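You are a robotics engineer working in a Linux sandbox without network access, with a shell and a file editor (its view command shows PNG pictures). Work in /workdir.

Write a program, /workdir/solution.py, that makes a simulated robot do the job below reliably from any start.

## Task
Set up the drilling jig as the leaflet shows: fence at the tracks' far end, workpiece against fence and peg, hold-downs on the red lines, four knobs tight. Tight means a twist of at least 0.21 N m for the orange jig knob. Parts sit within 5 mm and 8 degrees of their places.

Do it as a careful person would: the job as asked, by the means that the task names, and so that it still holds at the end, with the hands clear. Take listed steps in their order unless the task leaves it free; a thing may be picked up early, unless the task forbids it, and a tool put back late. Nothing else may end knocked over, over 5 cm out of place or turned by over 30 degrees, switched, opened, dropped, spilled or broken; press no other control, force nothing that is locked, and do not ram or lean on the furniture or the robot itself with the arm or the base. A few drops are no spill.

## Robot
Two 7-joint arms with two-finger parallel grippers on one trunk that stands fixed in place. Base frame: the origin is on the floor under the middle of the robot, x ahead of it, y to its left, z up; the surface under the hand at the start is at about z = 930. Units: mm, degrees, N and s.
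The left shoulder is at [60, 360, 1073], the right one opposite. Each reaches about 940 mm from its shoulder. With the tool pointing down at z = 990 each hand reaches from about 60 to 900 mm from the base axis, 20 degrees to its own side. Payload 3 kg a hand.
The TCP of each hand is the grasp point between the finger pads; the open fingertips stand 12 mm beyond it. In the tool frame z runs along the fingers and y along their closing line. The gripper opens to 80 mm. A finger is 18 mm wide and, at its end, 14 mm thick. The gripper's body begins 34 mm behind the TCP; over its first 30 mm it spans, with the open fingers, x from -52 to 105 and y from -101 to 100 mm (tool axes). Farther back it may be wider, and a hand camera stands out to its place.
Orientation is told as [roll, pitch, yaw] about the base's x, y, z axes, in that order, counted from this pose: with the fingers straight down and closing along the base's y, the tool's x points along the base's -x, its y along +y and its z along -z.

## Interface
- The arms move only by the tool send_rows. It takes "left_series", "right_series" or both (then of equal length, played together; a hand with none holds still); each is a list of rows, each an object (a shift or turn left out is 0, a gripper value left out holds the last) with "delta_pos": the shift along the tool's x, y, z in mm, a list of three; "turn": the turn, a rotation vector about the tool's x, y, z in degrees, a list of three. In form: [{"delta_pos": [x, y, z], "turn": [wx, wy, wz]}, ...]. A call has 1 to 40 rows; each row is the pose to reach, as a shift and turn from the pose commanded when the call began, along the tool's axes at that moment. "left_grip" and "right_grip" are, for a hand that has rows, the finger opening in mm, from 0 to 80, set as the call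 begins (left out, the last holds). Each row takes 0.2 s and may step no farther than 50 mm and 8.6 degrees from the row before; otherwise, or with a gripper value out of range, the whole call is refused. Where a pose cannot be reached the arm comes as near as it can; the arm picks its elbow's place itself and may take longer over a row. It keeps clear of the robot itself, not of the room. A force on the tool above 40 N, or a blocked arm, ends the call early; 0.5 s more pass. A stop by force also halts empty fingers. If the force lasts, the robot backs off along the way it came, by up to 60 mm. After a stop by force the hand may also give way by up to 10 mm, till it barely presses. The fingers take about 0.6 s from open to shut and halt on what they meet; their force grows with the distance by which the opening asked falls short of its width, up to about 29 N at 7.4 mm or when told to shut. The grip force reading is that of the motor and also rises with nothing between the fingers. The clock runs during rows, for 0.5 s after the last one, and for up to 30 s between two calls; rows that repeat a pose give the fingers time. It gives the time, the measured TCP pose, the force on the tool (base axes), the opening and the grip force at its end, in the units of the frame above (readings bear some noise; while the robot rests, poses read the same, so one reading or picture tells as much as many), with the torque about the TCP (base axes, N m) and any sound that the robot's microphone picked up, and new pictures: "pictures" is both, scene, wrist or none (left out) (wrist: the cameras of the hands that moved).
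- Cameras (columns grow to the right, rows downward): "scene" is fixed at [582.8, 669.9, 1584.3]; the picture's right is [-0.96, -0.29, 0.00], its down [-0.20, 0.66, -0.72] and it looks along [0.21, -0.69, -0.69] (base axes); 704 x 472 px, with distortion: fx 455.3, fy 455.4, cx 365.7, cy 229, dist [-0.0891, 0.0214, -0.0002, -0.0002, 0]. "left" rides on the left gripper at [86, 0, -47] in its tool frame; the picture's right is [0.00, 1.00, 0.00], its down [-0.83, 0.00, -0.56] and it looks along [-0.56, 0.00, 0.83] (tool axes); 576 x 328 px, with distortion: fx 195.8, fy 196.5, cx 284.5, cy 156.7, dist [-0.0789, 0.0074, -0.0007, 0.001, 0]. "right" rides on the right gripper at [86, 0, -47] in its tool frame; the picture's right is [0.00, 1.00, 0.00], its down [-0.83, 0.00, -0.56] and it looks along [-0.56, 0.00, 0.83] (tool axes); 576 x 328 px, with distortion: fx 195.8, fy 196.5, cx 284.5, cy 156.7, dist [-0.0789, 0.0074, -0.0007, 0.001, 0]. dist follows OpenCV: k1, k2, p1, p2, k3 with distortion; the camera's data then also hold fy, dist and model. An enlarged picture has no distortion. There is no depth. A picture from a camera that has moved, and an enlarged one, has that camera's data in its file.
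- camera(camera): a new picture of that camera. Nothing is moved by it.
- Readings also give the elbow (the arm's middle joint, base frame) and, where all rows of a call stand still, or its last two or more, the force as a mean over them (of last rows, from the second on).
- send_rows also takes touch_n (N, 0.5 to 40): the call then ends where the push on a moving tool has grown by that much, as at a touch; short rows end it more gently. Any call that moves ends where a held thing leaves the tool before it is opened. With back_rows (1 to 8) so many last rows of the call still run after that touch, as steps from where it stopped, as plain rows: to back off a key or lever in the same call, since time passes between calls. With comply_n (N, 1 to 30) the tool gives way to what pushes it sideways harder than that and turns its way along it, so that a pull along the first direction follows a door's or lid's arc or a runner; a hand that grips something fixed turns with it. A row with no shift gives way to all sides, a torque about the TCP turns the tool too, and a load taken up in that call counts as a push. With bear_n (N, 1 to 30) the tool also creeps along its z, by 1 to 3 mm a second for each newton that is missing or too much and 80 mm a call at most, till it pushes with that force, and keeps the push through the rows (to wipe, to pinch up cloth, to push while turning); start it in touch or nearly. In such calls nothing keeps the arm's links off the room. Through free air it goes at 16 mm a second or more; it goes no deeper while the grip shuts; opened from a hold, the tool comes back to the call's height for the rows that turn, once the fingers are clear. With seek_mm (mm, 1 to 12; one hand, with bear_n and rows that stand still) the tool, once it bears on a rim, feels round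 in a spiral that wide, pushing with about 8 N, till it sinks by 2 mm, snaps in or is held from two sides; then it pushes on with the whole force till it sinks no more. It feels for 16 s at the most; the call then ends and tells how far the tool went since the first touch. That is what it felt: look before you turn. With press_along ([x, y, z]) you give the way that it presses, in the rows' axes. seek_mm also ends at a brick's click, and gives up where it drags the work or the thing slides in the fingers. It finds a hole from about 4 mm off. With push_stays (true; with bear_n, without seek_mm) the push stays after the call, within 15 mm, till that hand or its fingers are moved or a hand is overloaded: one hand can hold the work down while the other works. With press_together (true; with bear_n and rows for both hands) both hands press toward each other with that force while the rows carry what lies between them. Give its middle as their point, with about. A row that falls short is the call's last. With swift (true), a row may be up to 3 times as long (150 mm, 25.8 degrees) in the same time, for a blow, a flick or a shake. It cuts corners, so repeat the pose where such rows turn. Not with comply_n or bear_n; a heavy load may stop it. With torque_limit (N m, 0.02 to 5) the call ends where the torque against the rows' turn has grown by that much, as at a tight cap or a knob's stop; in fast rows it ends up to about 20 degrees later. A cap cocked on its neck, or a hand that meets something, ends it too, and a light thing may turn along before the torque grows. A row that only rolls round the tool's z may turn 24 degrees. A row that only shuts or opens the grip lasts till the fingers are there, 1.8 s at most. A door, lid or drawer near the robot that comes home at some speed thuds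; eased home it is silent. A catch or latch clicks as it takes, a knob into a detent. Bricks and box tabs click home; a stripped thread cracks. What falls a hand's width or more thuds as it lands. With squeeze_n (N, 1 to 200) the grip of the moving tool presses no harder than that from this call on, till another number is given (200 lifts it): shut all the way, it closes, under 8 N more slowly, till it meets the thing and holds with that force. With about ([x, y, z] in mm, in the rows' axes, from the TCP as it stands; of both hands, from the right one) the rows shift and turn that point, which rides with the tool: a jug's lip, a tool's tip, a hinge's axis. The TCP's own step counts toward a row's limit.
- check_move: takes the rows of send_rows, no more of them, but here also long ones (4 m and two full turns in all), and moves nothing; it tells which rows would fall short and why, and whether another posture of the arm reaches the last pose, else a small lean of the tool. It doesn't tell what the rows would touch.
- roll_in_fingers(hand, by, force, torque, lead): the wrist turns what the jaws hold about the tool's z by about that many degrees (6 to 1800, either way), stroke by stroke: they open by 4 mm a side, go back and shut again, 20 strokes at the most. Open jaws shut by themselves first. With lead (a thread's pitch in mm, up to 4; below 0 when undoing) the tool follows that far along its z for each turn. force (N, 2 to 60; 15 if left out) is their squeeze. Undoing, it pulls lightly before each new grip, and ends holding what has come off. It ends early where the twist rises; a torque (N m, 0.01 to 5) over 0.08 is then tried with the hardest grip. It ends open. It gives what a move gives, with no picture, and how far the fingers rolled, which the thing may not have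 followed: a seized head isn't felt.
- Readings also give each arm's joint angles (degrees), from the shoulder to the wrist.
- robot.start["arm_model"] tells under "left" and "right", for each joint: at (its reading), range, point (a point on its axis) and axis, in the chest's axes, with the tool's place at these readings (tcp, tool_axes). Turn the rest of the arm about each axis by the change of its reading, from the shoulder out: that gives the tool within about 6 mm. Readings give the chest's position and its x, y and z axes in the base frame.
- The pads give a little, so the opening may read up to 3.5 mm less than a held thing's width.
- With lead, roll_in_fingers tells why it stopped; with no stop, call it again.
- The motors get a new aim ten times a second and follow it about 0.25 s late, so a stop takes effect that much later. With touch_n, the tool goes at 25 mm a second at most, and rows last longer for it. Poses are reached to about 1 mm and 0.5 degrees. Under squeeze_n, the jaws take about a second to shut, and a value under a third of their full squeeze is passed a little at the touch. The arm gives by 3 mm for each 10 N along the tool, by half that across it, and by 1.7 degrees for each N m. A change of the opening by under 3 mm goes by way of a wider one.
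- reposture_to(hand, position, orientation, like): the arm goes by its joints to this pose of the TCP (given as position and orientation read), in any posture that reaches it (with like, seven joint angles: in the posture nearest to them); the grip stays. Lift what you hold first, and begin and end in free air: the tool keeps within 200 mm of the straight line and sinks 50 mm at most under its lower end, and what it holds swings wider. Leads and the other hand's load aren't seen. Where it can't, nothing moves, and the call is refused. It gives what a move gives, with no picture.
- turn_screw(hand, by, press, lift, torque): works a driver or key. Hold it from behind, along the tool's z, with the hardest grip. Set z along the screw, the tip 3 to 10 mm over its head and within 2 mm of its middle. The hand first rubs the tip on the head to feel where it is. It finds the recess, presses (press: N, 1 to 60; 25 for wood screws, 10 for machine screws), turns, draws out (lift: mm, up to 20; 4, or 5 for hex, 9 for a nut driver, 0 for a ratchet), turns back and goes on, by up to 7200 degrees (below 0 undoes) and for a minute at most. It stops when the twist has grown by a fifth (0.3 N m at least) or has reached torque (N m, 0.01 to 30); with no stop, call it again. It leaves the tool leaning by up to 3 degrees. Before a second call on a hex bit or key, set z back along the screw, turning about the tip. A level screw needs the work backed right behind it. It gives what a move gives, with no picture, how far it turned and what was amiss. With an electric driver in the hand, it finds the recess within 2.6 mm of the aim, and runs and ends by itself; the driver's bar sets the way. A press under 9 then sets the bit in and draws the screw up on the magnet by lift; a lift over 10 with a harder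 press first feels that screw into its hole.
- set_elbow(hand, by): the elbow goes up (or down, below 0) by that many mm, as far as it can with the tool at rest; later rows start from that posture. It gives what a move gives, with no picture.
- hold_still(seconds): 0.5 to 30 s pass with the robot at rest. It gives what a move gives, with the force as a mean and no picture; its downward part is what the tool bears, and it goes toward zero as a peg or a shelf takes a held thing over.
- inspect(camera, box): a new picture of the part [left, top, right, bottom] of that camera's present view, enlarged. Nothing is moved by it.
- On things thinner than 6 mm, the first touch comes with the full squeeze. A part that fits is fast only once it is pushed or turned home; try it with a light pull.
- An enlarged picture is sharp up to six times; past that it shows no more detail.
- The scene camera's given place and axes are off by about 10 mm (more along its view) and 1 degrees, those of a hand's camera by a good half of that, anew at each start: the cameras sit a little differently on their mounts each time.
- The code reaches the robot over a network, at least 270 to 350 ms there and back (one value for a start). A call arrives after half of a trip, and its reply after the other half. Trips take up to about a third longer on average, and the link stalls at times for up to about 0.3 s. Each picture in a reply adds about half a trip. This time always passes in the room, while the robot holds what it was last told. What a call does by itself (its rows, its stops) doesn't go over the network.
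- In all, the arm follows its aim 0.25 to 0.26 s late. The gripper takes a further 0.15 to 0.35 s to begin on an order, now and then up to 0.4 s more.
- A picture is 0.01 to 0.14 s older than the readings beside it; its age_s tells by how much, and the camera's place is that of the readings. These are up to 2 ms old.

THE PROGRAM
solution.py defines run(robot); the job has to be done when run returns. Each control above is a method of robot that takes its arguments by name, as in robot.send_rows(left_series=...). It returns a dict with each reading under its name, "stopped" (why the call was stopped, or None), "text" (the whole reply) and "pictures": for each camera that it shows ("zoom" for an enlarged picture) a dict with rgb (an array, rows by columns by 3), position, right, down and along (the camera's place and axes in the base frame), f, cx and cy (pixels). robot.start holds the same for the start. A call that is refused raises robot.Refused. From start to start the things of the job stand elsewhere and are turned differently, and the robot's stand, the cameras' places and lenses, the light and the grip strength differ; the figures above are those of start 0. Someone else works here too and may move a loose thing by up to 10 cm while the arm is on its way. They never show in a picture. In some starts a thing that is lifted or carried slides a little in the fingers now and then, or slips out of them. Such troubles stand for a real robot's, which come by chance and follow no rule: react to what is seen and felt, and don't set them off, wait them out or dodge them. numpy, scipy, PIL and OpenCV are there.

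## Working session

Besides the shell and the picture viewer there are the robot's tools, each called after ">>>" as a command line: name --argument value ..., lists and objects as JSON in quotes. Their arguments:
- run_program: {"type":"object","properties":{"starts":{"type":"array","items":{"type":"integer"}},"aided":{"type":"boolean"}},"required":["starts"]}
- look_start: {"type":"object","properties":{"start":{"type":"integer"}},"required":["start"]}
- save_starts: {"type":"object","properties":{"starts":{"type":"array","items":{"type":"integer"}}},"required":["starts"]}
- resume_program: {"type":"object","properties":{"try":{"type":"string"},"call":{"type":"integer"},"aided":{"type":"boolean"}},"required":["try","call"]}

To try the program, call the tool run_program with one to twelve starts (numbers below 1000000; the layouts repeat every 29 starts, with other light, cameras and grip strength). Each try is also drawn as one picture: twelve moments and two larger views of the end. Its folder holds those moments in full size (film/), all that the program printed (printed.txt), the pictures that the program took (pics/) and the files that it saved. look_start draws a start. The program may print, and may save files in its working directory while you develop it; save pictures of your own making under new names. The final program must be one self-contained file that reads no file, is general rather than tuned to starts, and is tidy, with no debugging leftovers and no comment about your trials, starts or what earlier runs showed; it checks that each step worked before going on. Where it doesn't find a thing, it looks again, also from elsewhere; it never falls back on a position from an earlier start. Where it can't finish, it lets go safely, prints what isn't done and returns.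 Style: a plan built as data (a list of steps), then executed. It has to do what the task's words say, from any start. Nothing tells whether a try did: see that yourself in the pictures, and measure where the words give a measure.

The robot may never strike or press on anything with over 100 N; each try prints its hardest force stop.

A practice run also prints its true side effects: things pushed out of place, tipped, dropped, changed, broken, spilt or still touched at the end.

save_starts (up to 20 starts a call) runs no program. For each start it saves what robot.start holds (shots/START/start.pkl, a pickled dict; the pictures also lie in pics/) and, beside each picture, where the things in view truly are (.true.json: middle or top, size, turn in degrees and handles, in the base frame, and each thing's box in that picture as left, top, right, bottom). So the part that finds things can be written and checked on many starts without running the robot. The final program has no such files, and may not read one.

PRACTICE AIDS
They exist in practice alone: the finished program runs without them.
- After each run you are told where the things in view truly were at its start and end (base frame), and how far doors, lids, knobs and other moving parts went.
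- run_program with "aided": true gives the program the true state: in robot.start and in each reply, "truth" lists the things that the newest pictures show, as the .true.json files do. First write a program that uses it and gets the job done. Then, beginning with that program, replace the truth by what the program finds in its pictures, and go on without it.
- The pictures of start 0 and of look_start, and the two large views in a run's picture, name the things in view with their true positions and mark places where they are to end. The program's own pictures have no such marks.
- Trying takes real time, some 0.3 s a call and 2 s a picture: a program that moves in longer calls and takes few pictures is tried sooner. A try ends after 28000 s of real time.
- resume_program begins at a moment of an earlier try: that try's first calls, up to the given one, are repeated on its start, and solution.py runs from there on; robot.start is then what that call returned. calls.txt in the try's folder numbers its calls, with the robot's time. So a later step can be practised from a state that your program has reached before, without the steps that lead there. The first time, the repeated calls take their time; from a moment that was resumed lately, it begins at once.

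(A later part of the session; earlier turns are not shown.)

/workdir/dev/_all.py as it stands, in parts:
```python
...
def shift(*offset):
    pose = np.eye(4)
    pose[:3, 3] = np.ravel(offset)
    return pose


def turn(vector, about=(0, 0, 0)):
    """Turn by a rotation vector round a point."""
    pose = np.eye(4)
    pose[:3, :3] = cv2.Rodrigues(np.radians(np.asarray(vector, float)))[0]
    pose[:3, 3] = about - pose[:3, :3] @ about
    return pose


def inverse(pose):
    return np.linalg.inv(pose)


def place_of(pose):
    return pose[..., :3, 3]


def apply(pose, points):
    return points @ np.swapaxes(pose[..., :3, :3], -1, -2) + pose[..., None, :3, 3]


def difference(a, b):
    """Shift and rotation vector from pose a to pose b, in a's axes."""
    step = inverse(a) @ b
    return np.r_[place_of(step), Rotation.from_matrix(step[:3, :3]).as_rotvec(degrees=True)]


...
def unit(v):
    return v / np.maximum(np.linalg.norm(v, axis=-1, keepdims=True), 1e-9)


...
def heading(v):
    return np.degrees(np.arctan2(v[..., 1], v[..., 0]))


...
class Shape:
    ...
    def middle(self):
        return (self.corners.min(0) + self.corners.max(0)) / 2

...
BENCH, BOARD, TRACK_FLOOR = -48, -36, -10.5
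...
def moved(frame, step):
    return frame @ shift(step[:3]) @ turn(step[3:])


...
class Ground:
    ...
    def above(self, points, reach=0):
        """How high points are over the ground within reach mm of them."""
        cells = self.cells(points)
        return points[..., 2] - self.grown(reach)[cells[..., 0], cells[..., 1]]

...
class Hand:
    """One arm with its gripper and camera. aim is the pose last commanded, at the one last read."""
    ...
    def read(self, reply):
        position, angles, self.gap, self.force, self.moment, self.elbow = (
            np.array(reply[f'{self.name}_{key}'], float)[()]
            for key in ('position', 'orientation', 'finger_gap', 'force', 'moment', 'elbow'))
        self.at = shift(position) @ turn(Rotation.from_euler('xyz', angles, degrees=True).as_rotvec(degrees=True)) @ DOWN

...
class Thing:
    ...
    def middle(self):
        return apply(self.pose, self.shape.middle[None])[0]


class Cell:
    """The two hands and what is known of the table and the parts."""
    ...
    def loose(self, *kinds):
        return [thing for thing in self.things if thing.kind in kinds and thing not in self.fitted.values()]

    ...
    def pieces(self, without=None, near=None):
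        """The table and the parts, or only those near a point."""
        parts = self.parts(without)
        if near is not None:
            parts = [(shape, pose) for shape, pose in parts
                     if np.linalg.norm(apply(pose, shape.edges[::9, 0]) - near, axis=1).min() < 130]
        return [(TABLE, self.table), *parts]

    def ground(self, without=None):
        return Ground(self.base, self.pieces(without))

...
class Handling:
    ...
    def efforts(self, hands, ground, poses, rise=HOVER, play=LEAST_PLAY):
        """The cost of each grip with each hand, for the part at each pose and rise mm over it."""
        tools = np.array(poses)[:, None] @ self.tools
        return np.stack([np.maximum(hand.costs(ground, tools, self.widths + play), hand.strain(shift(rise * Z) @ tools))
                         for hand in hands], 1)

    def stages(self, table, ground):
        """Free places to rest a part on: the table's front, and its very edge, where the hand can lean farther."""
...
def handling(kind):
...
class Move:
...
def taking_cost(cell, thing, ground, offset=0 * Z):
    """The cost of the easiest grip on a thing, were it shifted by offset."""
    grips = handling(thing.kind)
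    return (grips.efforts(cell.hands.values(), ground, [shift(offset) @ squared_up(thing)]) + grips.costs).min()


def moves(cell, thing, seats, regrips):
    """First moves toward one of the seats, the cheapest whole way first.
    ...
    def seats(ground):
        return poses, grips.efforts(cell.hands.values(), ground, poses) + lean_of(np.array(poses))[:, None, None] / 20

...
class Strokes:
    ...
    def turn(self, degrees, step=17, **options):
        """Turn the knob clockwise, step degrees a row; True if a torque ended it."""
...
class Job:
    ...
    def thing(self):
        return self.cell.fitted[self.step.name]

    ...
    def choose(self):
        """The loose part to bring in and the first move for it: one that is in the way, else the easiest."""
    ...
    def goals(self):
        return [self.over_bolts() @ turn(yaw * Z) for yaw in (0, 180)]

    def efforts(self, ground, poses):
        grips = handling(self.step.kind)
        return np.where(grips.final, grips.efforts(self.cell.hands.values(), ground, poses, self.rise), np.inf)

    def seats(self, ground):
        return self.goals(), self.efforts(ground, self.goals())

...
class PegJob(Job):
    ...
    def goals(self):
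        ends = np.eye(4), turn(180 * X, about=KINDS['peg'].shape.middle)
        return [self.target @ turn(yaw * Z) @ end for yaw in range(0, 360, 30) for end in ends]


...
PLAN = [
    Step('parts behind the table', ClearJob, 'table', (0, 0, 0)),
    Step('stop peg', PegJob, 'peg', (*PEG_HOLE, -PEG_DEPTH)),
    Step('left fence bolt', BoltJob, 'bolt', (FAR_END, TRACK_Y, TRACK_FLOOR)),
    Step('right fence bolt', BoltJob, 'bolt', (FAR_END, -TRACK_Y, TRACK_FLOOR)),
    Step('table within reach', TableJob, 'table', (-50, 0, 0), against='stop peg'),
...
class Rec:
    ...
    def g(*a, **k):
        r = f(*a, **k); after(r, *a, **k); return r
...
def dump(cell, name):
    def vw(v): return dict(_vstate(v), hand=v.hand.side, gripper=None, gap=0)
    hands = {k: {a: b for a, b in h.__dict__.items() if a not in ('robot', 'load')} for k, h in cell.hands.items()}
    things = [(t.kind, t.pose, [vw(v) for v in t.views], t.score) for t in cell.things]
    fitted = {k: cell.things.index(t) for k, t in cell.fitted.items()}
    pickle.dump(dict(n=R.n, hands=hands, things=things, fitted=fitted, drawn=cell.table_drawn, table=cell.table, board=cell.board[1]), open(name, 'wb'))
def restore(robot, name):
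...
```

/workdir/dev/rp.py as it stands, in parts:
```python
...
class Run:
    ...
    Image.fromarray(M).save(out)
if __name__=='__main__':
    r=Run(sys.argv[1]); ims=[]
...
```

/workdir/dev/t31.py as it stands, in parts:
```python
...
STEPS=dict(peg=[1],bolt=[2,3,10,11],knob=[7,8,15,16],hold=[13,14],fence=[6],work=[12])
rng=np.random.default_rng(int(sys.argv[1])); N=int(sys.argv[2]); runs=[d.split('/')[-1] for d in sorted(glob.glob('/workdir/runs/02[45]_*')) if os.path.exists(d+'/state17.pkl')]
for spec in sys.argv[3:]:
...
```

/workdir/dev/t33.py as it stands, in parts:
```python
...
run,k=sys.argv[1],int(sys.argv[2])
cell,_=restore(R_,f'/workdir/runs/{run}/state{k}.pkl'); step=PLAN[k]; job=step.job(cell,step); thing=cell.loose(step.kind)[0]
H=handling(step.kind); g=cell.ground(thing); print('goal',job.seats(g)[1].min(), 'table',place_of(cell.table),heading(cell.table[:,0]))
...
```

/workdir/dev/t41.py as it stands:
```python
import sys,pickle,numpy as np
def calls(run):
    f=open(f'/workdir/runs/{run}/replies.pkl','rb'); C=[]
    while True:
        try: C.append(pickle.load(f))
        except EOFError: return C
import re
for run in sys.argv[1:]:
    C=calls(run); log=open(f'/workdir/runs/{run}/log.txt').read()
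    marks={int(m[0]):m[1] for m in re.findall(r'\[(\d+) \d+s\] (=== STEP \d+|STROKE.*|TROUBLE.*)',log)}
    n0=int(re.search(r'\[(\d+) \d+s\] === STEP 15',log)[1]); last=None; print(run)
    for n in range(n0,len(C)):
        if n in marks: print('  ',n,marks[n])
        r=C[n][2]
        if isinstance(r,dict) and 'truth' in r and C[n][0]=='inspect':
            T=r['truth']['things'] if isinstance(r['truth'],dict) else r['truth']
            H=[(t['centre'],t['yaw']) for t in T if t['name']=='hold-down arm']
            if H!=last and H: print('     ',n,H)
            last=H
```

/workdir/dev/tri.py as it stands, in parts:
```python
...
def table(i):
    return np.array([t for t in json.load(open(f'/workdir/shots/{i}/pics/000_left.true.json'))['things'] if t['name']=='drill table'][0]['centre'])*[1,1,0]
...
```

```bash
cd /workdir/dev; ls tails; cat tails/steps.py; echo ------; for f in $(ls -t tails/*.py | head -4 | grep -v steps.py); do echo "## $f"; cat $f; done; cat ed.py sm.sh lg.sh
```

```text
drag1.py
knob1.py
knob2.py
steps.py
survey.py
FROM, FIRST, LAST, STATE = None, 0, 17, None
def run(robot):
    global R
    R = Rec(robot); done = []
    try:
        if FROM:
            cell, R.n = restore(R, f'/workdir/runs/{FROM}/state{FIRST if STATE is None else STATE}.pkl')
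            if STATE is not None:
                for h in cell.hands.values(): h.read(robot.start); h.aim = h.at
        else:
            cell = Cell(R); persist(cell, 'calibration', cell.calibrate_cameras); persist(cell, 'survey', cell.survey); dump(cell, 'state0.pkl')
        for k in range(FIRST, LAST):
            R.say('=== STEP', k, PLAN[k].name)
            persist(cell, PLAN[k].name, PLAN[k].job(cell, PLAN[k]).do); dump(cell, f'state{k+1}.pkl'); done.append((k + 1, R.n))
        park(cell)
    except Exception:
        R.say(traceback.format_exc()); print(traceback.format_exc()[-250:])
    R.say('DONE', done); print(done[-1:], round(time.time()-R.t0))
------
## tails/knob2.py
def kz():
    t=[t for t in R.truth if t['name']=='orange jig knob' and t['centre'][2]>1000]
    return [{k:v for k,v in x.items() if k not in('box','name','size')} for x in t]
def run(robot):
    global R
    R = Rec(robot)
    cell, _ = restore(R, '/workdir/runs/017_start2/above.pkl'); R.n = 312
    hand = cell.hands[1]; hand.read(robot.start); hand.aim = hand.at
    axis = np.array([793.3, 41, 0])
    hand.follow([hand.aim] * 4)
    hand.follow([hand.aim] * 5, 0)
    for k in range(30):
        a = 3 if k < 14 else 6
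        p = turn(-a * Z, axis) @ hand.aim
        hand.follow([turn(-a / 2 * Z, axis) @ hand.aim, p, p, p, p])
        if k % 5 == 4: hand.look(); R.say(kz())
        if 'crack' in R.last['text']: R.say(R.last['text'][-400:]); break
        if abs(hand.moment[2]) > 1.2: break
    R.say(R.last['text'])
## tails/drag1.py
def tb():
    t=[t for t in R.truth if t['name']=='drill table']
    return [(x['centre'],x['yaw']) for x in t]
def run(robot):
    global R
    R = Rec(robot)
    cell, R.n = restore(R, '/workdir/runs/014_start5/state0.pkl')
    hand = cell.hands[1]
    for gap, press in ((60, 12), (60, 20), (60, 28), (0, 20)):
        over = cell.table @ tool_pose((-10, 0, 20, 0, 0, 0))
        cell.go(hand, over, gap)
        hand.slide(shift(-12 * Z) @ over, 1, touch_n=3)
        hand.follow([hand.aim] * 6, bear_n=press); hand.aim = hand.at
        hand.slide(shift(-8 * X) @ hand.aim, 1, bear_n=press); hand.aim = hand.at
        hand.slide(shift(20 * Z) @ hand.aim, 5)
        hand.look(); R.say('RESULT', gap, press, tb())
## tails/knob1.py
def kz():
    t=[t for t in R.truth if t['name']=='orange jig knob' and t['centre'][2]>1000]
    return [(x['centre'],x['yaw'],x['tilt']) for x in t]
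def seat(self, hand, goal):
    line_up(self.cell, hand, shift(self.rise * Z) @ goal)
    R.say('MARK above'); dump(self.cell,'above.pkl')
    lower(hand, 4, 2.5)
    for k in range(4):
        self.wind(hand, 30, 8)
        hand.look(); R.say('turned', 30*(k+1), kz())
        low = hand.aim
        hand.follow([shift(1.5*Z) @ low]*3); hand.look(); R.say('pulled', hand.force, kz())
        hand.follow([low]*2)
    for k in range(18):
        self.wind(hand, -120, 24, 0, gap=44, swift=True)
        t = self.wind(hand, 120, 20 if k < 12 else 4, gap=0, torque_limit=.12, swift=True)
        hand.look(); R.say('stroke', k, hand.moment, hand.force, kz())
        if t: break
KnobJob.seat = seat
KnobJob.finish = lambda s: None
FROM, FIRST, LAST = None, 0, 13
def run(robot):
    global R
    R = Rec(robot); done = []
    try:
        if FROM:
            cell, R.n = restore(R, f'/workdir/runs/{FROM}/state{FIRST}.pkl')
        else:
            cell = Cell(R); cell.find_table(); cell.calibrate_cameras(); cell.survey(); dump(cell, 'state0.pkl')
        for k in range(FIRST, LAST):
            R.say('=== STEP', k, PLAN[k].name)
            persist(cell, PLAN[k].name, lambda: carry_out(cell, PLAN[k])); dump(cell, f'state{k+1}.pkl'); done.append((k + 1, R.n, round(R.clock)))
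    except Exception:
        R.say(traceback.format_exc()); print(traceback.format_exc()[-250:])
    print(done, round(time.time()-R.t0))
def sub(f,a,b,n=1):
    f='/workdir/'+f; s=open(f).read(); assert s.count(a)>=1,(f,a); assert n==0 or s.count(a)==n,(f,a,s.count(a)); open(f,'w').write(s.replace(a,b))
def cut(f,a,b,new):
    f='/workdir/'+f; s=open(f).read(); i=s.index(a); j=s.index(b,i) if b else len(s); open(f,'w').write(s[:i]+new+s[j:])
A,B,C,D,E,F,G,H,I,J=['src/'+x+'.py' for x in('a_geometry','b_parts','c_vision','d_room','e_hand','f_cell','g_plan','h_skills','i_jobs','j_run')]
#!/bin/bash
# summary of runs: step times and troubles
for r in "$@"; do for d in /workdir/runs/${r}*; do echo "== $(basename $d)"; grep -aE "STEP|TROUBLE|REFUSED|Error|DONE" $d/log.txt | sed -E 's/\[([0-9]+) ([0-9]+)s\] === STEP ([0-9]+).*/S\3@\1:\2/; s/ DONE.*/ END/; s/TROUBLE/!/; s/\(left hand\)|\(right hand\)//; s/; the commanded.*//; s/\(the readings.*//' | cut -c1-130 | tr '\n' ' '; echo; done; done
#!/bin/bash
# lg.sh RUN 'from pattern' [lines] [width]
sed -n "/$2/,\$p" /workdir/runs/$1/log.txt | sed 's/ M \[[^]]*\]//; s/ q \[[^]]*\]//; s/left_grip/g/; s/right_grip/g/; s/ (left hand)//; s/ (right hand)//; s/ true yaw / ty /' | grep -v "^\[[0-9]* [0-9]*s\]   [lr] 1  \[" | cut -c1-${4:-190} | head -${3:-60}
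```

```bash
cd /workdir; cat src/a_geometry.py; python3 -c "import mujoco" ; python3 -c "import pybullet"
```

```text
"""Set up the drilling jig with two arms: peg, bolts, fence, workpiece, hold-downs and knobs.

Parts are found by fitting their outlines to hand-camera pictures. A planner picks hand and
grip, and sets a part down on the table for a new grip where one grip can't do the whole move.
Units are mm, degrees and N; a pose is a 4 x 4 matrix.
"""
import contextlib
import functools
import itertools
from dataclasses import dataclass

import cv2
import numpy as np
from scipy.ndimage import gaussian_filter1d, maximum_filter1d
from scipy.spatial.transform import Rotation

X, Y, Z = np.eye(3)


class Trouble(Exception):
    """Something didn't work; the step may be tried again."""


# ---------------------------------------------------------------- poses

def shift(*offset):
    pose = np.eye(4)
    pose[:3, 3] = np.ravel(offset)
    return pose


def turn(vector, about=(0, 0, 0)):
    """Turn by a rotation vector round a point."""
    pose = np.eye(4)
    pose[:3, :3] = cv2.Rodrigues(np.radians(np.asarray(vector, float)))[0]
    pose[:3, 3] = about - pose[:3, :3] @ about
    return pose


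def inverse(pose):
    return np.linalg.inv(pose)


def place_of(pose):
    return pose[..., :3, 3]


def apply(pose, points):
    return points @ np.swapaxes(pose[..., :3, :3], -1, -2) + pose[..., None, :3, 3]


def difference(a, b):
    """Shift and rotation vector from pose a to pose b, in a's axes."""
    step = inverse(a) @ b
    return np.r_[place_of(step), Rotation.from_matrix(step[:3, :3]).as_rotvec(degrees=True)]


def distance(a, b):
    """How far two poses lie apart, in mm and in degrees."""
    return np.linalg.norm(difference(a, b).reshape(2, 3), axis=1)


def unit(v):
    return v / np.maximum(np.linalg.norm(v, axis=-1, keepdims=True), 1e-9)


def dot(a, b):
    return (a * b).sum(-1)


def wrap(angle):
    return (angle + 180) % 360 - 180


def heading(v):
    return np.degrees(np.arctan2(v[..., 1], v[..., 0]))


def lean_of(pose):
    """Angle between a pose's z and the vertical, up or down."""
    return np.degrees(np.arccos(np.clip(abs(pose[..., 2, 2]), 0, 1)))


def grid(*axes):
    return np.array(list(itertools.product(*axes)), float)


def span(half, step):
    count = int(half / step + 1e-6)
    return np.arange(-count, count + 1) * step


# ---------------------------------------------------------------- shapes

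def rectangle(x0, x1, y0, y1):
    return np.array([(x0, y0), (x1, y0), (x1, y1), (x0, y1)], float)


def circle(radius, x=0, y=0, corners=24):
    """Polygon with that radius, which may be a function of the angle."""
    angle = np.arange(corners) * 2 * np.pi / corners
    radius = radius(angle) if callable(radius) else radius
    return np.c_[x + radius * np.cos(angle), y + radius * np.sin(angle)]


def sides(polygon):
    along = np.roll(polygon, -1, 0) - polygon
    return along, unit(np.c_[along[:, 1], -along[:, 0]])


class Shape:
    """A thing made of prisms along its z, as edge points and as convex blocks."""

    def __init__(self, tone=None, pitch=3.0, bevel=0.0):
        self.tone, self.pitch, self.bevel = tone, pitch, bevel
        self.edges = np.zeros((0, 4, 3))      # point, direction and the two faces' normals
        self.smooth = np.zeros(0, bool)       # an edge only where it is the contour
        self.tones = np.zeros(0, int)
        self.blocks, self.planes = [], np.zeros((0, 14, 4))

    def line(self, a, b, first, second, smooth=False, tone=None):
        a, b = np.array(a, float), np.array(b, float)
        count = max(1, round(np.linalg.norm(b - a) / self.pitch))
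        inset = self.bevel * np.add(first, second) * (1 - np.dot(first, second))
        rows = [(a - inset + (b - a) * (k + .5) / count, unit(b - a), first, second) for k in range(count)]
        self.edges = np.r_[self.edges, rows]
        self.smooth = np.r_[self.smooth, [smooth] * count]
        self.tones = np.r_[self.tones, [TONES.index(tone or self.tone)] * count]
        return self

    def ring(self, polygon, z, face, rim=1):
        """Edges round a face; with rim = 0 they lie flat in it, as round a hole."""
        for a, along, out in zip(polygon, *sides(polygon)):
            self.line((*a, z), (*(a + along), z), face, (*out, 0) if rim else face)
        return self

    def block(self, polygon, z0, z1):
        """A convex piece that hides what lies behind it and is in the hand's way."""
        self.blocks.append(np.array([(*p, z) for z in (z0, z1) for p in polygon], float))
        polygon = polygon[::int(np.ceil(len(polygon) / 12))]
        out = sides(polygon)[1]
        planes = np.r_[np.c_[out, 0 * out[:, 0], dot(out, polygon)], [(0, 0, 1, z1), (0, 0, -1, -z0)]]
        self.planes = np.r_[self.planes, [np.resize(planes, (14, 4))]]
        return self

    def prism(self, polygon, z0, z1, cores=None, lid=True):
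        self.ring(polygon, z0, -Z)
        if lid:
            self.ring(polygon, z1, Z)
        out = np.c_[sides(polygon)[1], 0 * polygon[:, 0]]
        for corner, first, second in zip(polygon, np.roll(out, 1, 0), out):
            if np.cross(first, second)[2] > 0:
                self.line((*corner, z0), (*corner, z1), first, second, first @ second > .8)
        for core in cores or [polygon]:
            self.block(core, z0, z1)
        return self

    def stripe(self, a, b, half, tone):
        """The two long edges of a coloured stripe in an upper face."""
        across = unit(np.cross(Z, np.subtract(b, a)))
        for out in (across, -across):
            self.line(a + half * out, b + half * out, Z, out, tone=tone)
        return self

    @property
    def corners(self):
        return np.concatenate(self.blocks)

    @property
    def middle(self):
        return (self.corners.min(0) + self.corners.max(0)) / 2

    def crossed(self, origin, points, near, far):
        """Which rays from origin run through the shape between near and far mm past the points."""
        rays = unit(points - origin)
        normals, limits = self.planes[..., :3], self.planes[..., 3] - .35
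        rate = np.einsum('nj,bkj->nbk', rays, normals)
        room = limits - np.einsum('nj,bkj->nbk', points, normals)
        depth = room / np.where(abs(rate) < 1e-9, 1e-9, rate)
        enter = np.where(rate < -1e-9, depth, near).max(2, initial=near)
        leave = np.where(rate < -1e-9, far, depth).min(2, initial=far)
        return (enter < leave).any(1)

    def depth(self, points):
        """How deep points lie inside; below 0 outside."""
        room = self.planes[..., 3] - np.einsum('...j,bkj->...bk', points, self.planes[..., :3])
        return room.min(-1).max(-1)Traceback (most recent call last):
  File "<string>", line 1, in <module>
    import pybullet
ModuleNotFoundError: No module named 'pybullet'
```

```bash
cd /workdir/dev
cat > drops.py <<'EOF'
"""Own little physics model: drop a part somewhere on its way, record where it comes to rest."""
import rp,sys,time,mujoco
from rp import *
STEPS=dict(peg=[1],bolt=[2,3,10,11],knob=[7,8,15,16],hold=[13,14],fence=[6],work=[12])
MASS=dict(peg=.012,bolt=.03,knob=.02,hold=.06,fence=.3,work=.09)
runs=[d.split('/')[-1] for d in sorted(glob.glob('/workdir/runs/02[4578]_*')) if os.path.exists(d+'/state17.pkl')]
def load(run,k):
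    R_=Run.__new__(Run); R_.quiet=True; R_.n=0; R_.truth=[]; rp.R=R_
    return restore(R_,f'/workdir/runs/{run}/state{k}.pkl')[0]
def f(a): return ' '.join(f'{v:.6f}' for v in np.ravel(a))
def simulate(cell,thing,pose,vel):
    meshes,geoms,own=[],[],[]
    def add(to,pts):
        meshes.append(f'<mesh name="m{len(meshes)}" vertex="{f(pts/1000)}"/>'); to.append(f'<geom type="mesh" mesh="m{len(meshes)-1}"/>')
    for shape,p in [cell.board,*cell.pieces(thing)]:
        for b in shape.blocks: add(geoms,apply(p,b))
    for b in thing.shape.blocks: add(own,b)
    q=Rotation.from_matrix(pose[:3,:3]).as_quat()[[3,0,1,2]]
    xml=f'''<mujoco><option timestep="0.0005" cone="elliptic"><flag multiccd="enable"/></option><default><geom friction="0.55 0.002 0.0005" condim="6" solref="0.003 0.6" density="800"/></default><asset>{''.join(meshes)}</asset>
<worldbody><geom type="plane" size="3 3 1" pos="0 0 {(cell.table[2,3]+BENCH)/1000}"/>{''.join(geoms)}<body pos="{f(place_of(pose)/1000)}" quat="{f(q)}"><freejoint/>{''.join(own)}</body></worldbody></mujoco>'''
    m=mujoco.MjModel.from_xml_string(xml); d=mujoco.MjData(m); d.qvel[:]=vel; mujoco.mj_forward(m,d)
    if d.ncon: return None
    mujoco.mj_step(m,d,4000)
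    out=shift(d.qpos[:3]*1000); out[:3,:3]=Rotation.from_quat(d.qpos[[4,5,6,3]]).as_matrix(); return out
if __name__=='__main__':
    rng=np.random.default_rng(int(sys.argv[1])); N=int(sys.argv[2]); res=[]
    for kind in STEPS:
        n=0; t0=time.time()
        while n<N:
            run=rng.choice(runs); k=int(rng.choice(STEPS[kind])); cell=load(run,k); job=PLAN[k].job(cell,PLAN[k])
            ls=cell.loose(kind); i=rng.integers(len(ls)); thing=ls[i]; goals=job.goals(); g=cell.ground(thing)
            goal=goals[rng.integers(len(goals))]
            for _ in range(4):
                u=float(np.clip(rng.uniform(-.3,1.05),0,1)); mid=shift(thing.shape.middle); a,b=thing.pose@mid,goal@mid
                p=moved(a,u*difference(a,b)); p[:3,3]=place_of(a)+u*(place_of(b)-place_of(a))+rng.normal(0,4,3)
                p=p@turn(rng.normal(0,6,3))@inverse(mid)
                p=shift((rng.uniform(10,70)-g.above(apply(p,thing.shape.edges[:,0]),12).min())*Z)@p
                v=unit((place_of(b)-place_of(a))*(1,1,0))*rng.uniform(0,.17)*(0<u<1)
                out=simulate(cell,thing,p,np.r_[v,rng.normal(0,1.5,3)])
                if out is not None: res.append(dict(kind=kind,run=str(run),k=k,i=cell.things.index(thing),pose=out,u=u)); n+=1
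        print(kind,n,round(time.time()-t0),flush=True)
    pickle.dump(res,open(sys.argv[3],'wb'))
EOF
export OMP_NUM_THREADS=1 OPENBLAS_NUM_THREADS=1; timeout 550 python3 drops.py 1 120 drops.pkl 2>&1 | tail
```

```text
peg 120 9
bolt 120 8
knob 120 8
hold 120 9
fence 122 9
work 120 9
```

```bash
cd /workdir/dev; cat > t41.py <<'EOF'
"""planner coverage on drop poses: t41.py FILE kind[,kind] [indices]"""
import rp,sys,time,collections
from rp import *
from drops import load,simulate
Hand.can_follow=lambda *a:True
o=[]
def settle(cell,thing):
    for up in (.5,2,5,10,20,40):
        p=simulate(cell,thing,shift(up*Z)@thing.pose,np.zeros(6))
        if p is not None: thing.pose=p; return
def fake_push(cell, thing, point, way, travel, to_stop=False, twists=(0,90,180,270),force=8):
    o.append(f'push{travel:.0f}@{heading(way):.0f}')
    if thing.kind in('fence','work') and abs(thing.pose[2,2])<.5 and travel==35:
        z=apply(thing.pose,thing.shape.corners)[:,2].min(); m=thing.middle
        thing.pose=shift(m[0],m[1],z)@turn((heading(thing.pose[:,1])-90)*Z)
    thing.pose=shift(travel*way)@thing.pose; settle(cell,thing); canon(thing); return True
rp.push=fake_push
def fake_take(cell,thing,seats,regrips,guess):
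    o.append(f'aside:{thing.kind}'); guess.hand.load=thing; return guess
rp.take=fake_take; rp.comes_up=lambda *a:True
def fake_down(cell,hand,goal): hand.load.pose=goal; hand.load=None
rp.set_down=fake_down
Cell.relocate=lambda *a,**k:True; Cell.measure=lambda *a,**k:True
def canon(t):
    if t.kind in('work','fence','peg') and t.pose[2,2]<0: t.pose=t.pose@turn(180*Y,about=t.shape.middle)
def setup(D):
    cell=load(D['run'],D['k']); thing=cell.things[D['i']]; thing.pose=D['pose']; canon(thing); job=PLAN[D['k']].job(cell,PLAN[D['k']])
    others=[t for t in cell.loose(thing.kind) if t is not thing]
    if D['k'] in (3,11,14,16): 
        for t in others: cell.things.remove(t)
    loose=cell.loose
    cell.loose=lambda *kinds: [thing] if kinds==(thing.kind,) else loose(*kinds)
    return cell,thing,job
def text(cell,thing):
    rel=inverse(cell.table)@thing.pose
    return f"{apply(rel,thing.shape.middle[None])[0].round()} up {rel[2,:3].round(2)} x{heading(rel[:,0]):.0f} y{heading(rel[:,1]):.0f} z{heading(rel[:,2]):.0f} T{place_of(cell.table)[:2].round()}"
if __name__=='__main__':
    drops=pickle.load(open(sys.argv[1],'rb')); only=[int(a) for a in sys.argv[3:]]
    for kind in sys.argv[2].split(','):
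        res=[]; t0=time.time(); helped=0
        for n,D in enumerate(drops):
            if D['kind']!=kind or (only and n not in only): continue
            cell,thing,job=setup(D); o.clear(); s=text(cell,thing); t1=time.time()
            try:
                thing,m=job.choose(); helped+=bool(o)
                for _ in range(6):
                    o.append(f'{m.cost:.0f}'); thing.pose=m.goal
                    if m.final: break
                    m=moves(cell,thing,job.seats,3)[0]
                ok=m.final
            except (Trouble,IndexError) as e: ok=False
            res.append(ok)
            if not ok or only or not o[0][0].isdigit(): print('  ','ok  ' if ok else 'FAIL',n,'k',D['k'],s,' '.join(o),f'{time.time()-t1:.0f}s',flush=True)
        print(kind,sum(res),'/',len(res),'helped',helped,round(time.time()-t0),'s',flush=True)
EOF
export OMP_NUM_THREADS=1 OPENBLAS_NUM_THREADS=1; (timeout 1500 python3 t41.py drops.pkl work,fence,peg,hold > /tmp/c1.txt 2>&1 &) ; (timeout 1500 python3 t41.py drops.pkl bolt,knob > /tmp/c2.txt 2>&1 &); sleep 420; cat /tmp/c1.txt /tmp/c2.txt
```

```text
   FAIL 602 k 12 [ -45. -172.   -9.] up [0.72 0.   0.69] x90 y180 z-90 T[710.  39.] aside:knob 15s
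   ok   611 k 12 [-29. -92.  28.] up [ 0.75 -0.    0.66] x50 y140 z-130 T[710.  90.] push70@-130 0 8s
   ok   613 k 12 [ -51. -195.  -26.] up [0. 0. 1.] x86 y176 z-78 T[710.  90.] push100@175 1 6s
   ok   615 k 12 [-27. -83.  27.] up [ 0.69 -0.    0.72] x34 y124 z-146 T[761.  90.] push100@-56 16 0 7s
   ok   617 k 12 [ -43. -189.  -26.] up [-0.  0.  1.] x98 y-172 z33 T[761.  90.] push100@-172 0 5s
   ok   620 k 12 [ -48. -179.  -26.] up [0. 0. 1.] x90 y-180 z-71 T[709. -61.] push100@180 1 5s
   ok   623 k 12 [ -22. -187.  -26.] up [-0.  0.  1.] x96 y-174 z61 T[711.  -9.] push140@-174 2 5s
   FAIL 631 k 12 [ -41. -201.  -26.] up [-0.  0.  1.] x93 y-177 z62 T[709. -11.] aside:hold 14s
   ok   638 k 12 [ -55. -191.  -26.] up [ 0. -0.  1.] x85 y175 z-158 T[762.  89.] push100@175 1 4s
   ok   643 k 12 [ -51. -202.  -26.] up [0. 0. 1.] x92 y-178 z-46 T[711.  40.] push100@-178 1 5s
   ok   644 k 12 [ -36. -102.   27.] up [-0.7  -0.    0.71] x122 y-148 z122 T[711.  40.] push100@-148 4 5s
   ok   657 k 12 [ -25. -103.   26.] up [-0.67 -0.    0.74] x136 y-134 z136 T[711.  40.] push140@136 7 5s
   ok   660 k 12 [ -2. -55.  10.] up [0. 0. 1.] x144 y-126 z52 T[711.  40.] push45@144 0 7s
   ok   664 k 12 [ -57. -194.  -26.] up [ 0. -0.  1.] x88 y178 z-92 T[711.  40.] push100@178 1 5s
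   ok   665 k 12 [-21. -56.  26.] up [ 0.68 -0.    0.73] x14 y104 z-166 T[711.  40.] push100@-77 4 5s
   FAIL 666 k 12 [  -9. -182.   -8.] up [ 0.57 -0.06  0.82] x100 y-173 z-88 T[712. -10.]  3s
   ok   679 k 12 [ -46. -185.  -26.] up [0. 0. 1.] x91 y-179 z-44 T[710.  90.] push100@-179 0 5s
   ok   681 k 12 [ -47. -191.  -26.] up [0. 0. 1.] x80 y170 z-93 T[710.  90.] push100@170 1 4s
   ok   684 k 12 [ -24. -118.   27.] up [-0.73  0.    0.68] x147 y-123 z147 T[711.  40.] push140@147 6 5s
   ok   687 k 12 [ -46. -199.   -8.] up [1. 0. 0.] x-2 y170 z-100 T[711.  40.] push35@-100 push180@169 1 4s
   ok   692 k 12 [ -54. -176.  -10.] up [0.66 0.   0.75] x90 y-180 z-90 T[710.  39.] push180@-180 0 3s
   ok   696 k 12 [ -37. -182.  -10.] up [ 0.64 -0.    0.77] x94 y-176 z-87 T[708.  90.] aside:hold push180@-176 1 7s
   ok   709 k 12 [ -0. -48.  10.] up [-0. -0.  1.] x163 y-107 z165 T[760. -14.] push45@164 0 4s
   ok   718 k 12 [-14. -45.  26.] up [ 0.67 -0.    0.74] x2 y92 z-178 T[710.  89.] push140@-88 4 5s
work 117 / 120 helped 21 164 s
   ok   480 k 6 [ 11. 102.  25.] up [-1.  0.  0.] x-151 y-113 z157 T[710.  90.] push35@157 2 2s
   FAIL 483 k 6 [156. -15. -20.] up [0. 0. 1.] x-178 y-88 z25 T[710.  90.]  2s
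   FAIL 487 k 6 [188.   2. -20.] up [ 0. -0.  1.] x-168 y-78 z-76 T[711.  40.]  2s
   ok   488 k 6 [103. 194. -11.] up [-1. -0.  0.] x-8 y161 z71 T[721.  87.] push35@80 4 2s
   FAIL 492 k 6 [165.  -0. -20.] up [-0. -0.  1.] x-178 y-88 z-88 T[710. -60.]  2s
   ok   494 k 6 [-10.  29.  25.] up [-1. -0.  0.] x160 y-108 z162 T[710. -60.] push35@162 3 2s
   FAIL 495 k 6 [189. -24. -20.] up [0. 0. 1.] x170 y-100 z-9 T[710. -60.]  2s
   ok   498 k 6 [ 24. 213. -11.] up [-1.  0. -0.] x-146 y174 z84 T[710.  40.] push35@-96 push35@84 5 5s
   FAIL 499 k 6 [104.   9.  23.] up [-0.29  0.22  0.93] x39 y125 z0 T[710.  40.]  2s
   ok   500 k 6 [  8. 197. -20.] up [0. 0. 1.] x93 y-177 z-87 T[710.  40.] push70@3 23 4 4s
   ok   504 k 6 [ 50. 192. -20.] up [ 0. -0.  1.] x96 y-174 z-162 T[723. -14.] push100@15 20 8 5s
   FAIL 505 k 6 [143.  16.  10.] up [0.19 0.18 0.96] x136 y-132 z0 T[723. -14.]  1s
   ok   507 k 6 [ 70. 185. -20.] up [-0. -0.  1.] x92 y-178 z130 T[723. -14.] push70@11 20 8 4s
   FAIL 508 k 6 [106. -24.  35.] up [ 0.95 -0.11  0.28] x-138 y-68 z20 T[710.  39.]  2s
   FAIL 511 k 6 [133. -19.  12.] up [ 0.26 -0.27  0.93] x-131 y-46 z0 T[710.  39.]  2s
   FAIL 512 k 6 [82. 19. 32.] up [ 0.34 -0.13  0.93] x-158 y-71 z0 T[710.  40.]  2s
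   ok   523 k 6 [ 29. 103.  25.] up [ 1.  0. -0.] x32 y-141 z-51 T[710.  40.] push35@129 4 2s
   FAIL 528 k 6 [82. 40. 32.] up [-0.3   0.21  0.93] x37 y123 z0 T[710.  90.]  2s
   FAIL 529 k 6 [65.  9. 41.] up [0.83 0.08 0.56] x-11 y86 z180 T[710.  90.] push140@86 4s
   FAIL 532 k 6 [127.  -1.  14.] up [-0.28  0.24  0.93] x43 y129 z0 T[710.  40.]  2s
   FAIL 534 k 6 [ 61. 173.  19.] up [ 0.95 -0.19  0.26] x90 y145 z-128 T[710.  40.] push35@55 push35@-124 push35@-123 aside:bolt 10s
   ok   535 k 6 [ 18. 189. -20.] up [ 0. -0.  1.] x87 y177 z-142 T[710.  40.] push70@-3 23 4 4s
   FAIL 536 k 6 [ 10. 182. -20.] up [0. 0. 1.] x90 y-180 z-86 T[710.  90.] aside:bolt 9s
   FAIL 539 k 6 [97. 27. 25.] up [1. 0. 0.] x84 y-124 z-34 T[710.  90.] push35@-34 3s
   ok   540 k 6 [ 45. 191. -11.] up [ 1.  0. -0.] x-46 y-177 z-87 T[710.  39.] push35@93 5 2s
   ok   542 k 6 [ 54. 126.  25.] up [-1. -0.  0.] x115 y-152 z118 T[710.  39.] push35@118 6 2s
   FAIL 543 k 6 [65. -1. 41.] up [-0.87 -0.08  0.48] x169 y-93 z180 T[710.  39.]  1s
   FAIL 550 k 6 [77. 75. 41.] up [0.77 0.14 0.62] x25 y125 z-138 T[719.  86.]  2s
   ok   565 k 6 [ 17. 200. -11.] up [-1.  0.  0.] x109 y-176 z94 T[710. -60.] push35@94 4 2s
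   FAIL 567 k 6 [ 22. 192. -20.] up [ 0. -0.  1.] x84 y174 z-110 T[710. -60.] aside:bolt 8s
   ok   569 k 6 [16. 50. 25.] up [ 1. -0.  0.] x73 y112 z-158 T[710.  40.] push35@-159 4 2s
   FAIL 571 k 6 [96. 43. 26.] up [-0.23  0.28  0.93] x53 y139 z0 T[710.  40.]  2s
   ok   574 k 6 [ 31. 131.  25.] up [-1.  0.  0.] x-176 y-150 z120 T[710.  39.] push35@-59 push35@122 6 4s
   FAIL 575 k 6 [165.  -1. -20.] up [-0.  0.  1.] x-176 y-86 z153 T[710.  39.] aside:bolt 5s
   FAIL 577 k 6 [164.   5. -20.] up [-0. -0.  1.] x-176 y-86 z-167 T[719.  86.]  2s
   FAIL 582 k 6 [99. 21. 25.] up [-1.  0. -0.] x-112 y-115 z155 T[710.  39.]  3s
   FAIL 584 k 6 [96. -4. 35.] up [-0.78  0.1   0.62] x31 y114 z19 T[710.  39.]  2s
   FAIL 586 k 6 [72. 83. 43.] up [0.77 0.14 0.62] x24 y124 z-139 T[719.  86.]  3s
   ok   587 k 6 [ 95. 211. -11.] up [-1. -0.  0.] x15 y153 z63 T[719.  86.] push35@71 1 2s
   ok   589 k 6 [ 91. 224. -11.] up [-1. -0.  0.] x6 y153 z63 T[719.  86.] push35@-109 push35@-108 push35@74 1 5s
   FAIL 593 k 6 [ 64. 213. -11.] up [-1.  0.  0.] x131 y-171 z99 T[722.  87.]  1s
   FAIL 595 k 6 [64.  6. 42.] up [0.87 0.09 0.49] x-12 y87 z180 T[721.  87.]  1s
   ok   598 k 6 [ 94. 192. -11.] up [1. 0. 0.] x17 y164 z-106 T[722.  87.] push35@82 2 1s
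   FAIL 599 k 6 [111. 119.  25.] up [1. 0. 0.] x-35 y116 z-154 T[722.  87.] push35@34 aside:bolt 4s
fence 95 / 122 helped 17 147 s
   ok   0 k 1 [59. 42.  8.] up [-0.38 -0.92  0.  ] x20 y-160 z110 T[710.  40.] push140@90 9 20s
   FAIL 1 k 1 [ 12. 162. -28.] up [ 0.38 -0.92  0.  ] x-86 y-86 z4 T[710.  40.]  14s
   FAIL 2 k 1 [ 56. 170. -12.] up [-0.44  0.19  0.88] x113 y-162 z88 T[710.  40.] push70@0 30s
   FAIL 120 k 11 [-10. 186. -28.] up [ 0.98  0.   -0.19] x-27 y-117 z-27 T[710.  40.] push180@180 29s
   FAIL 124 k 2 [-217.  265.  -41.] up [ 0.   -0.99 -0.13] x96 y6 z-174 T[710. -60.] push30@-180 aside:bolt 41s
   FAIL 125 k 2 [-216.  253.  -41.] up [ 0.   -0.99 -0.13] x132 y42 z-138 T[710. -60.] push70@-138 aside:bolt 42s
   FAIL 126 k 2 [-201.  260.  -39.] up [ 0.98 -0.   -0.19] x-105 y165 z-105 T[710. -60.] aside:bolt 21s
   FAIL 127 k 2 [-227.  283.  -41.] up [ 0.   -0.99 -0.13] x99 y9 z-171 T[710. -60.] push30@90 aside:bolt 36s
   FAIL 129 k 11 [-132.   -3.  -29.] up [ 0.    0.99 -0.13] x180 y90 z90 T[710.  90.]  11s
   FAIL 131 k 11 [-170.   71.  -41.] up [ 0.   -0.99 -0.13] x-13 y-103 z77 T[710.  90.]  11s
   ok   133 k 10 [-87. 188. -29.] up [-0.    0.99 -0.13] x55 y-35 z-35 T[711.  89.] push140@180 63 43 0 23s
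   FAIL 137 k 2 [151. 283. -29.] up [-0.   -0.99 -0.13] x70 y-20 z160 T[760.  90.]  10s
   FAIL 140 k 11 [-124.  303.  -29.] up [-0.   -0.99 -0.13] x-11 y-102 z79 T[760.  89.] push70@180 24s
   FAIL 142 k 11 [-122.  336.  -29.] up [ 0.   -0.99 -0.13] x10 y-80 z100 T[760.  89.] push70@90 21s
   ok   144 k 3 [-116.  259.  -25.] up [-1.    0.   -0.05] x-38 y-127 z143 T[710. -10.] push70@180 61 42 0 20s
   FAIL 145 k 3 [-93. 162. -12.] up [ 0. -0.  1.] x6 y96 z-176 T[710. -10.]  14s
   ok   148 k 2 [-62. 248. -12.] up [0. 0. 1.] x-46 y44 z-156 T[710.  90.] aside:bolt 6 16s
```

```bash
cd /workdir/dev; pkill -f t41.py; cat > t42.py <<'EOF'
import t41,sys
from t41 import *
drops=pickle.load(open('drops.pkl','rb'))
for n in map(int,sys.argv[1:]):
    cell,thing,job=setup(drops[n]); g=cell.ground(thing); gr=handling(thing.kind); hands=list(cell.hands.values())
    pts=apply(thing.pose,thing.shape.edges[:,0])
    print(n,text(cell,thing),'low',g.above(apply(thing.pose,thing.shape.corners)).min().round(2),'take',taking_cost(cell,thing,g),[round(taking_cost(cell,thing,g,d*Z),1) for d in (.3,.6,1,2)],'seat',job.seats(g)[1].min())
    st,ex=gr.stages(cell.table,g); e=gr.efforts(hands,g,st); print('   stages',len(st),'usable',np.isfinite(e).any((1,2)).sum(), 'moves',[[round(m.cost) for m in moves(cell,thing,job.seats,r)[:1]] for r in range(5)])
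EOF
export OMP_NUM_THREADS=1 OPENBLAS_NUM_THREADS=1; python3 t42.py 131 126 140 137 124 145 133
```

```text
131 [-170.   71.  -41.] up [ 0.   -0.99 -0.13] x-13 y-103 z77 T[710.  90.] low -0.0 take inf [np.float64(inf), np.float64(inf), np.float64(inf), np.float64(inf)] seat 0.1317092753355045
   stages 108 usable 108 moves [[], [], [], [], []]
126 [-201.  260.  -39.] up [ 0.98 -0.   -0.19] x-105 y165 z-105 T[710. -60.] low -0.0 take 3.061925608208947 [np.float64(3.1), np.float64(3.1), np.float64(3.1), np.float64(2.6)] seat 0.11835552614067496
   stages 108 usable 108 moves [[], [], [], [], []]
140 [-124.  303.  -29.] up [-0.   -0.99 -0.13] x-11 y-102 z79 T[760.  89.] low -0.0 take 5.369310382558495 [np.float64(5.4), np.float64(5.4), np.float64(2.9), np.float64(2.4)] seat 0.10345631084608302
   stages 108 usable 108 moves [[], [], [], [], []]
137 [151. 283. -29.] up [-0.   -0.99 -0.13] x70 y-20 z160 T[760.  90.] low -0.0 take inf [np.float64(inf), np.float64(inf), np.float64(inf), np.float64(inf)] seat 0.16407305166874186
   stages 108 usable 108 moves [[], [], [], [], []]
124 [-217.  265.  -41.] up [ 0.   -0.99 -0.13] x96 y6 z-174 T[710. -60.] low -0.0 take 6.938946896182877 [np.float64(6.9), np.float64(6.9), np.float64(6.9), np.float64(4.5)] seat 0.11835552614067496
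   stages 108 usable 108 moves [[], [], [], [], []]
145 [-93. 162. -12.] up [ 0. -0.  1.] x6 y96 z-176 T[710. -10.] low -0.0 take inf [np.float64(inf), np.float64(inf), np.float64(inf), np.float64(inf)] seat 0.08977394317931096
   stages 108 usable 108 moves [[], [], [], [], []]
133 [-87. 188. -29.] up [-0.    0.99 -0.13] x55 y-35 z-35 T[711.  89.] low -0.0 take inf [np.float64(inf), np.float64(inf), np.float64(inf), np.float64(inf)] seat 0.19762307244625807
   stages 108 usable 108 moves [[], [], [], [], []]
```

```bash
cd /workdir/dev; python3 - <<'EOF'
s=open('t41.py').read()
s=s.replace("""t.pose=t.pose@turn(180*Y,about=t.shape.middle)
""","""t.pose=t.pose@turn(180*Y,about=t.shape.middle)
    u=t.pose[2,:3]
    if t.kind=='bolt' and u[1]-u[0]<0: t.pose=t.pose@turn(180*Z)
    if t.kind in('work','fence') and u[0]>0: t.pose=t.pose@turn(180*Z)
    if t.kind=='peg': t.pose=t.pose@turn((heading(u)-180)*Z)
    if t.kind=='knob': t.pose=t.pose@turn(60*round((heading(u)-180)/60)*Z)
""")
s=s.replace("if D['kind']!=kind or (only and n not in only): continue","if D['kind']!=kind or (only and n not in only) or (not only and len(res)>=int(os.environ.get('N',999))): continue")
s=s.replace("if not ok or only or not o[0][0].isdigit():","if not ok or only or (os.environ.get('V') and not o[0][0].isdigit()):")
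open('t41.py','w').write(s)
EOF
export OMP_NUM_THREADS=1 OPENBLAS_NUM_THREADS=1; (N=50 timeout 1500 python3 t41.py drops.pkl hold,peg > /tmp/c1.txt 2>&1 &) ; (N=60 timeout 1500 python3 t41.py drops.pkl bolt,knob > /tmp/c2.txt 2>&1 &); sleep 560; cat /tmp/c1.txt /tmp/c2.txt
```

```text
   FAIL 371 k 14 [  41. -102.   26.] up [ 0.27 -0.   -0.96] x82 y-8 z82 T[711.  40.]  15s
   FAIL 374 k 13 [  55. -162.   -5.] up [-0.51  0.86 -0.  ] x-30 y-30 z-120 T[710.  40.]  11s
   FAIL 387 k 13 [ 123. -162.  -24.] up [ 0. -1. -0.] x-161 y175 z-71 T[709. -60.]  11s
hold 47 / 50 helped 2 346 s
   FAIL 1 k 1 [ 12. 162. -28.] up [-1.  0.  0.] x35 y94 z4 T[710.  40.]  12s
   FAIL 8 k 1 [ 68. 158. -28.] up [-1. -0.  0.] x-3 y90 z0 T[760.  90.]  9s
   FAIL 9 k 1 [100. 349. -28.] up [-1.  0.  0.] x178 y179 z89 T[760.  90.] push70@90 21s
   FAIL 10 k 1 [159. 272. -28.] up [-1.  0.  0.] x137 y147 z57 T[760.  90.] aside:bolt 22s
   FAIL 18 k 1 [ 42. 162. -28.] up [-1.  0. -0.] x107 y90 z0 T[760. -10.] aside:bolt 19s
   FAIL 129 k 11 [-132.   -3.  -29.] up [ 0.    0.99 -0.13] x180 y90 z90 T[710.  90.]  12s
   FAIL 131 k 11 [-170.   71.  -41.] up [-0.    0.99 -0.13] x167 y77 z77 T[710.  90.]  9s
   FAIL 137 k 2 [151. 283. -29.] up [ 0.    0.99 -0.13] x-110 y160 z160 T[760.  90.]  9s
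   FAIL 145 k 3 [-93. 162. -12.] up [-0.  0.  1.] x-174 y-84 z-176 T[710. -10.]  12s
   FAIL 157 k 10 [-163.  100.  -35.] up [ 0.    0.91 -0.41] x-66 y-156 z-156 T[709. -60.] push70@-90 26s
   FAIL 163 k 10 [-156.   60.  -35.] up [ 0.    0.91 -0.41] x-36 y-126 z-126 T[711.  89.]  12s
   FAIL 170 k 2 [-158.   87.  -34.] up [-0.89 -0.   -0.46] x30 y-60 z-150 T[710.  40.]  13s
bolt 53 / 60 helped 7 434 s
   FAIL 243 k 7 [177.  13. -25.] up [-0.  0. -1.] x130 y40 z-31 T[719.  86.]  17s
```

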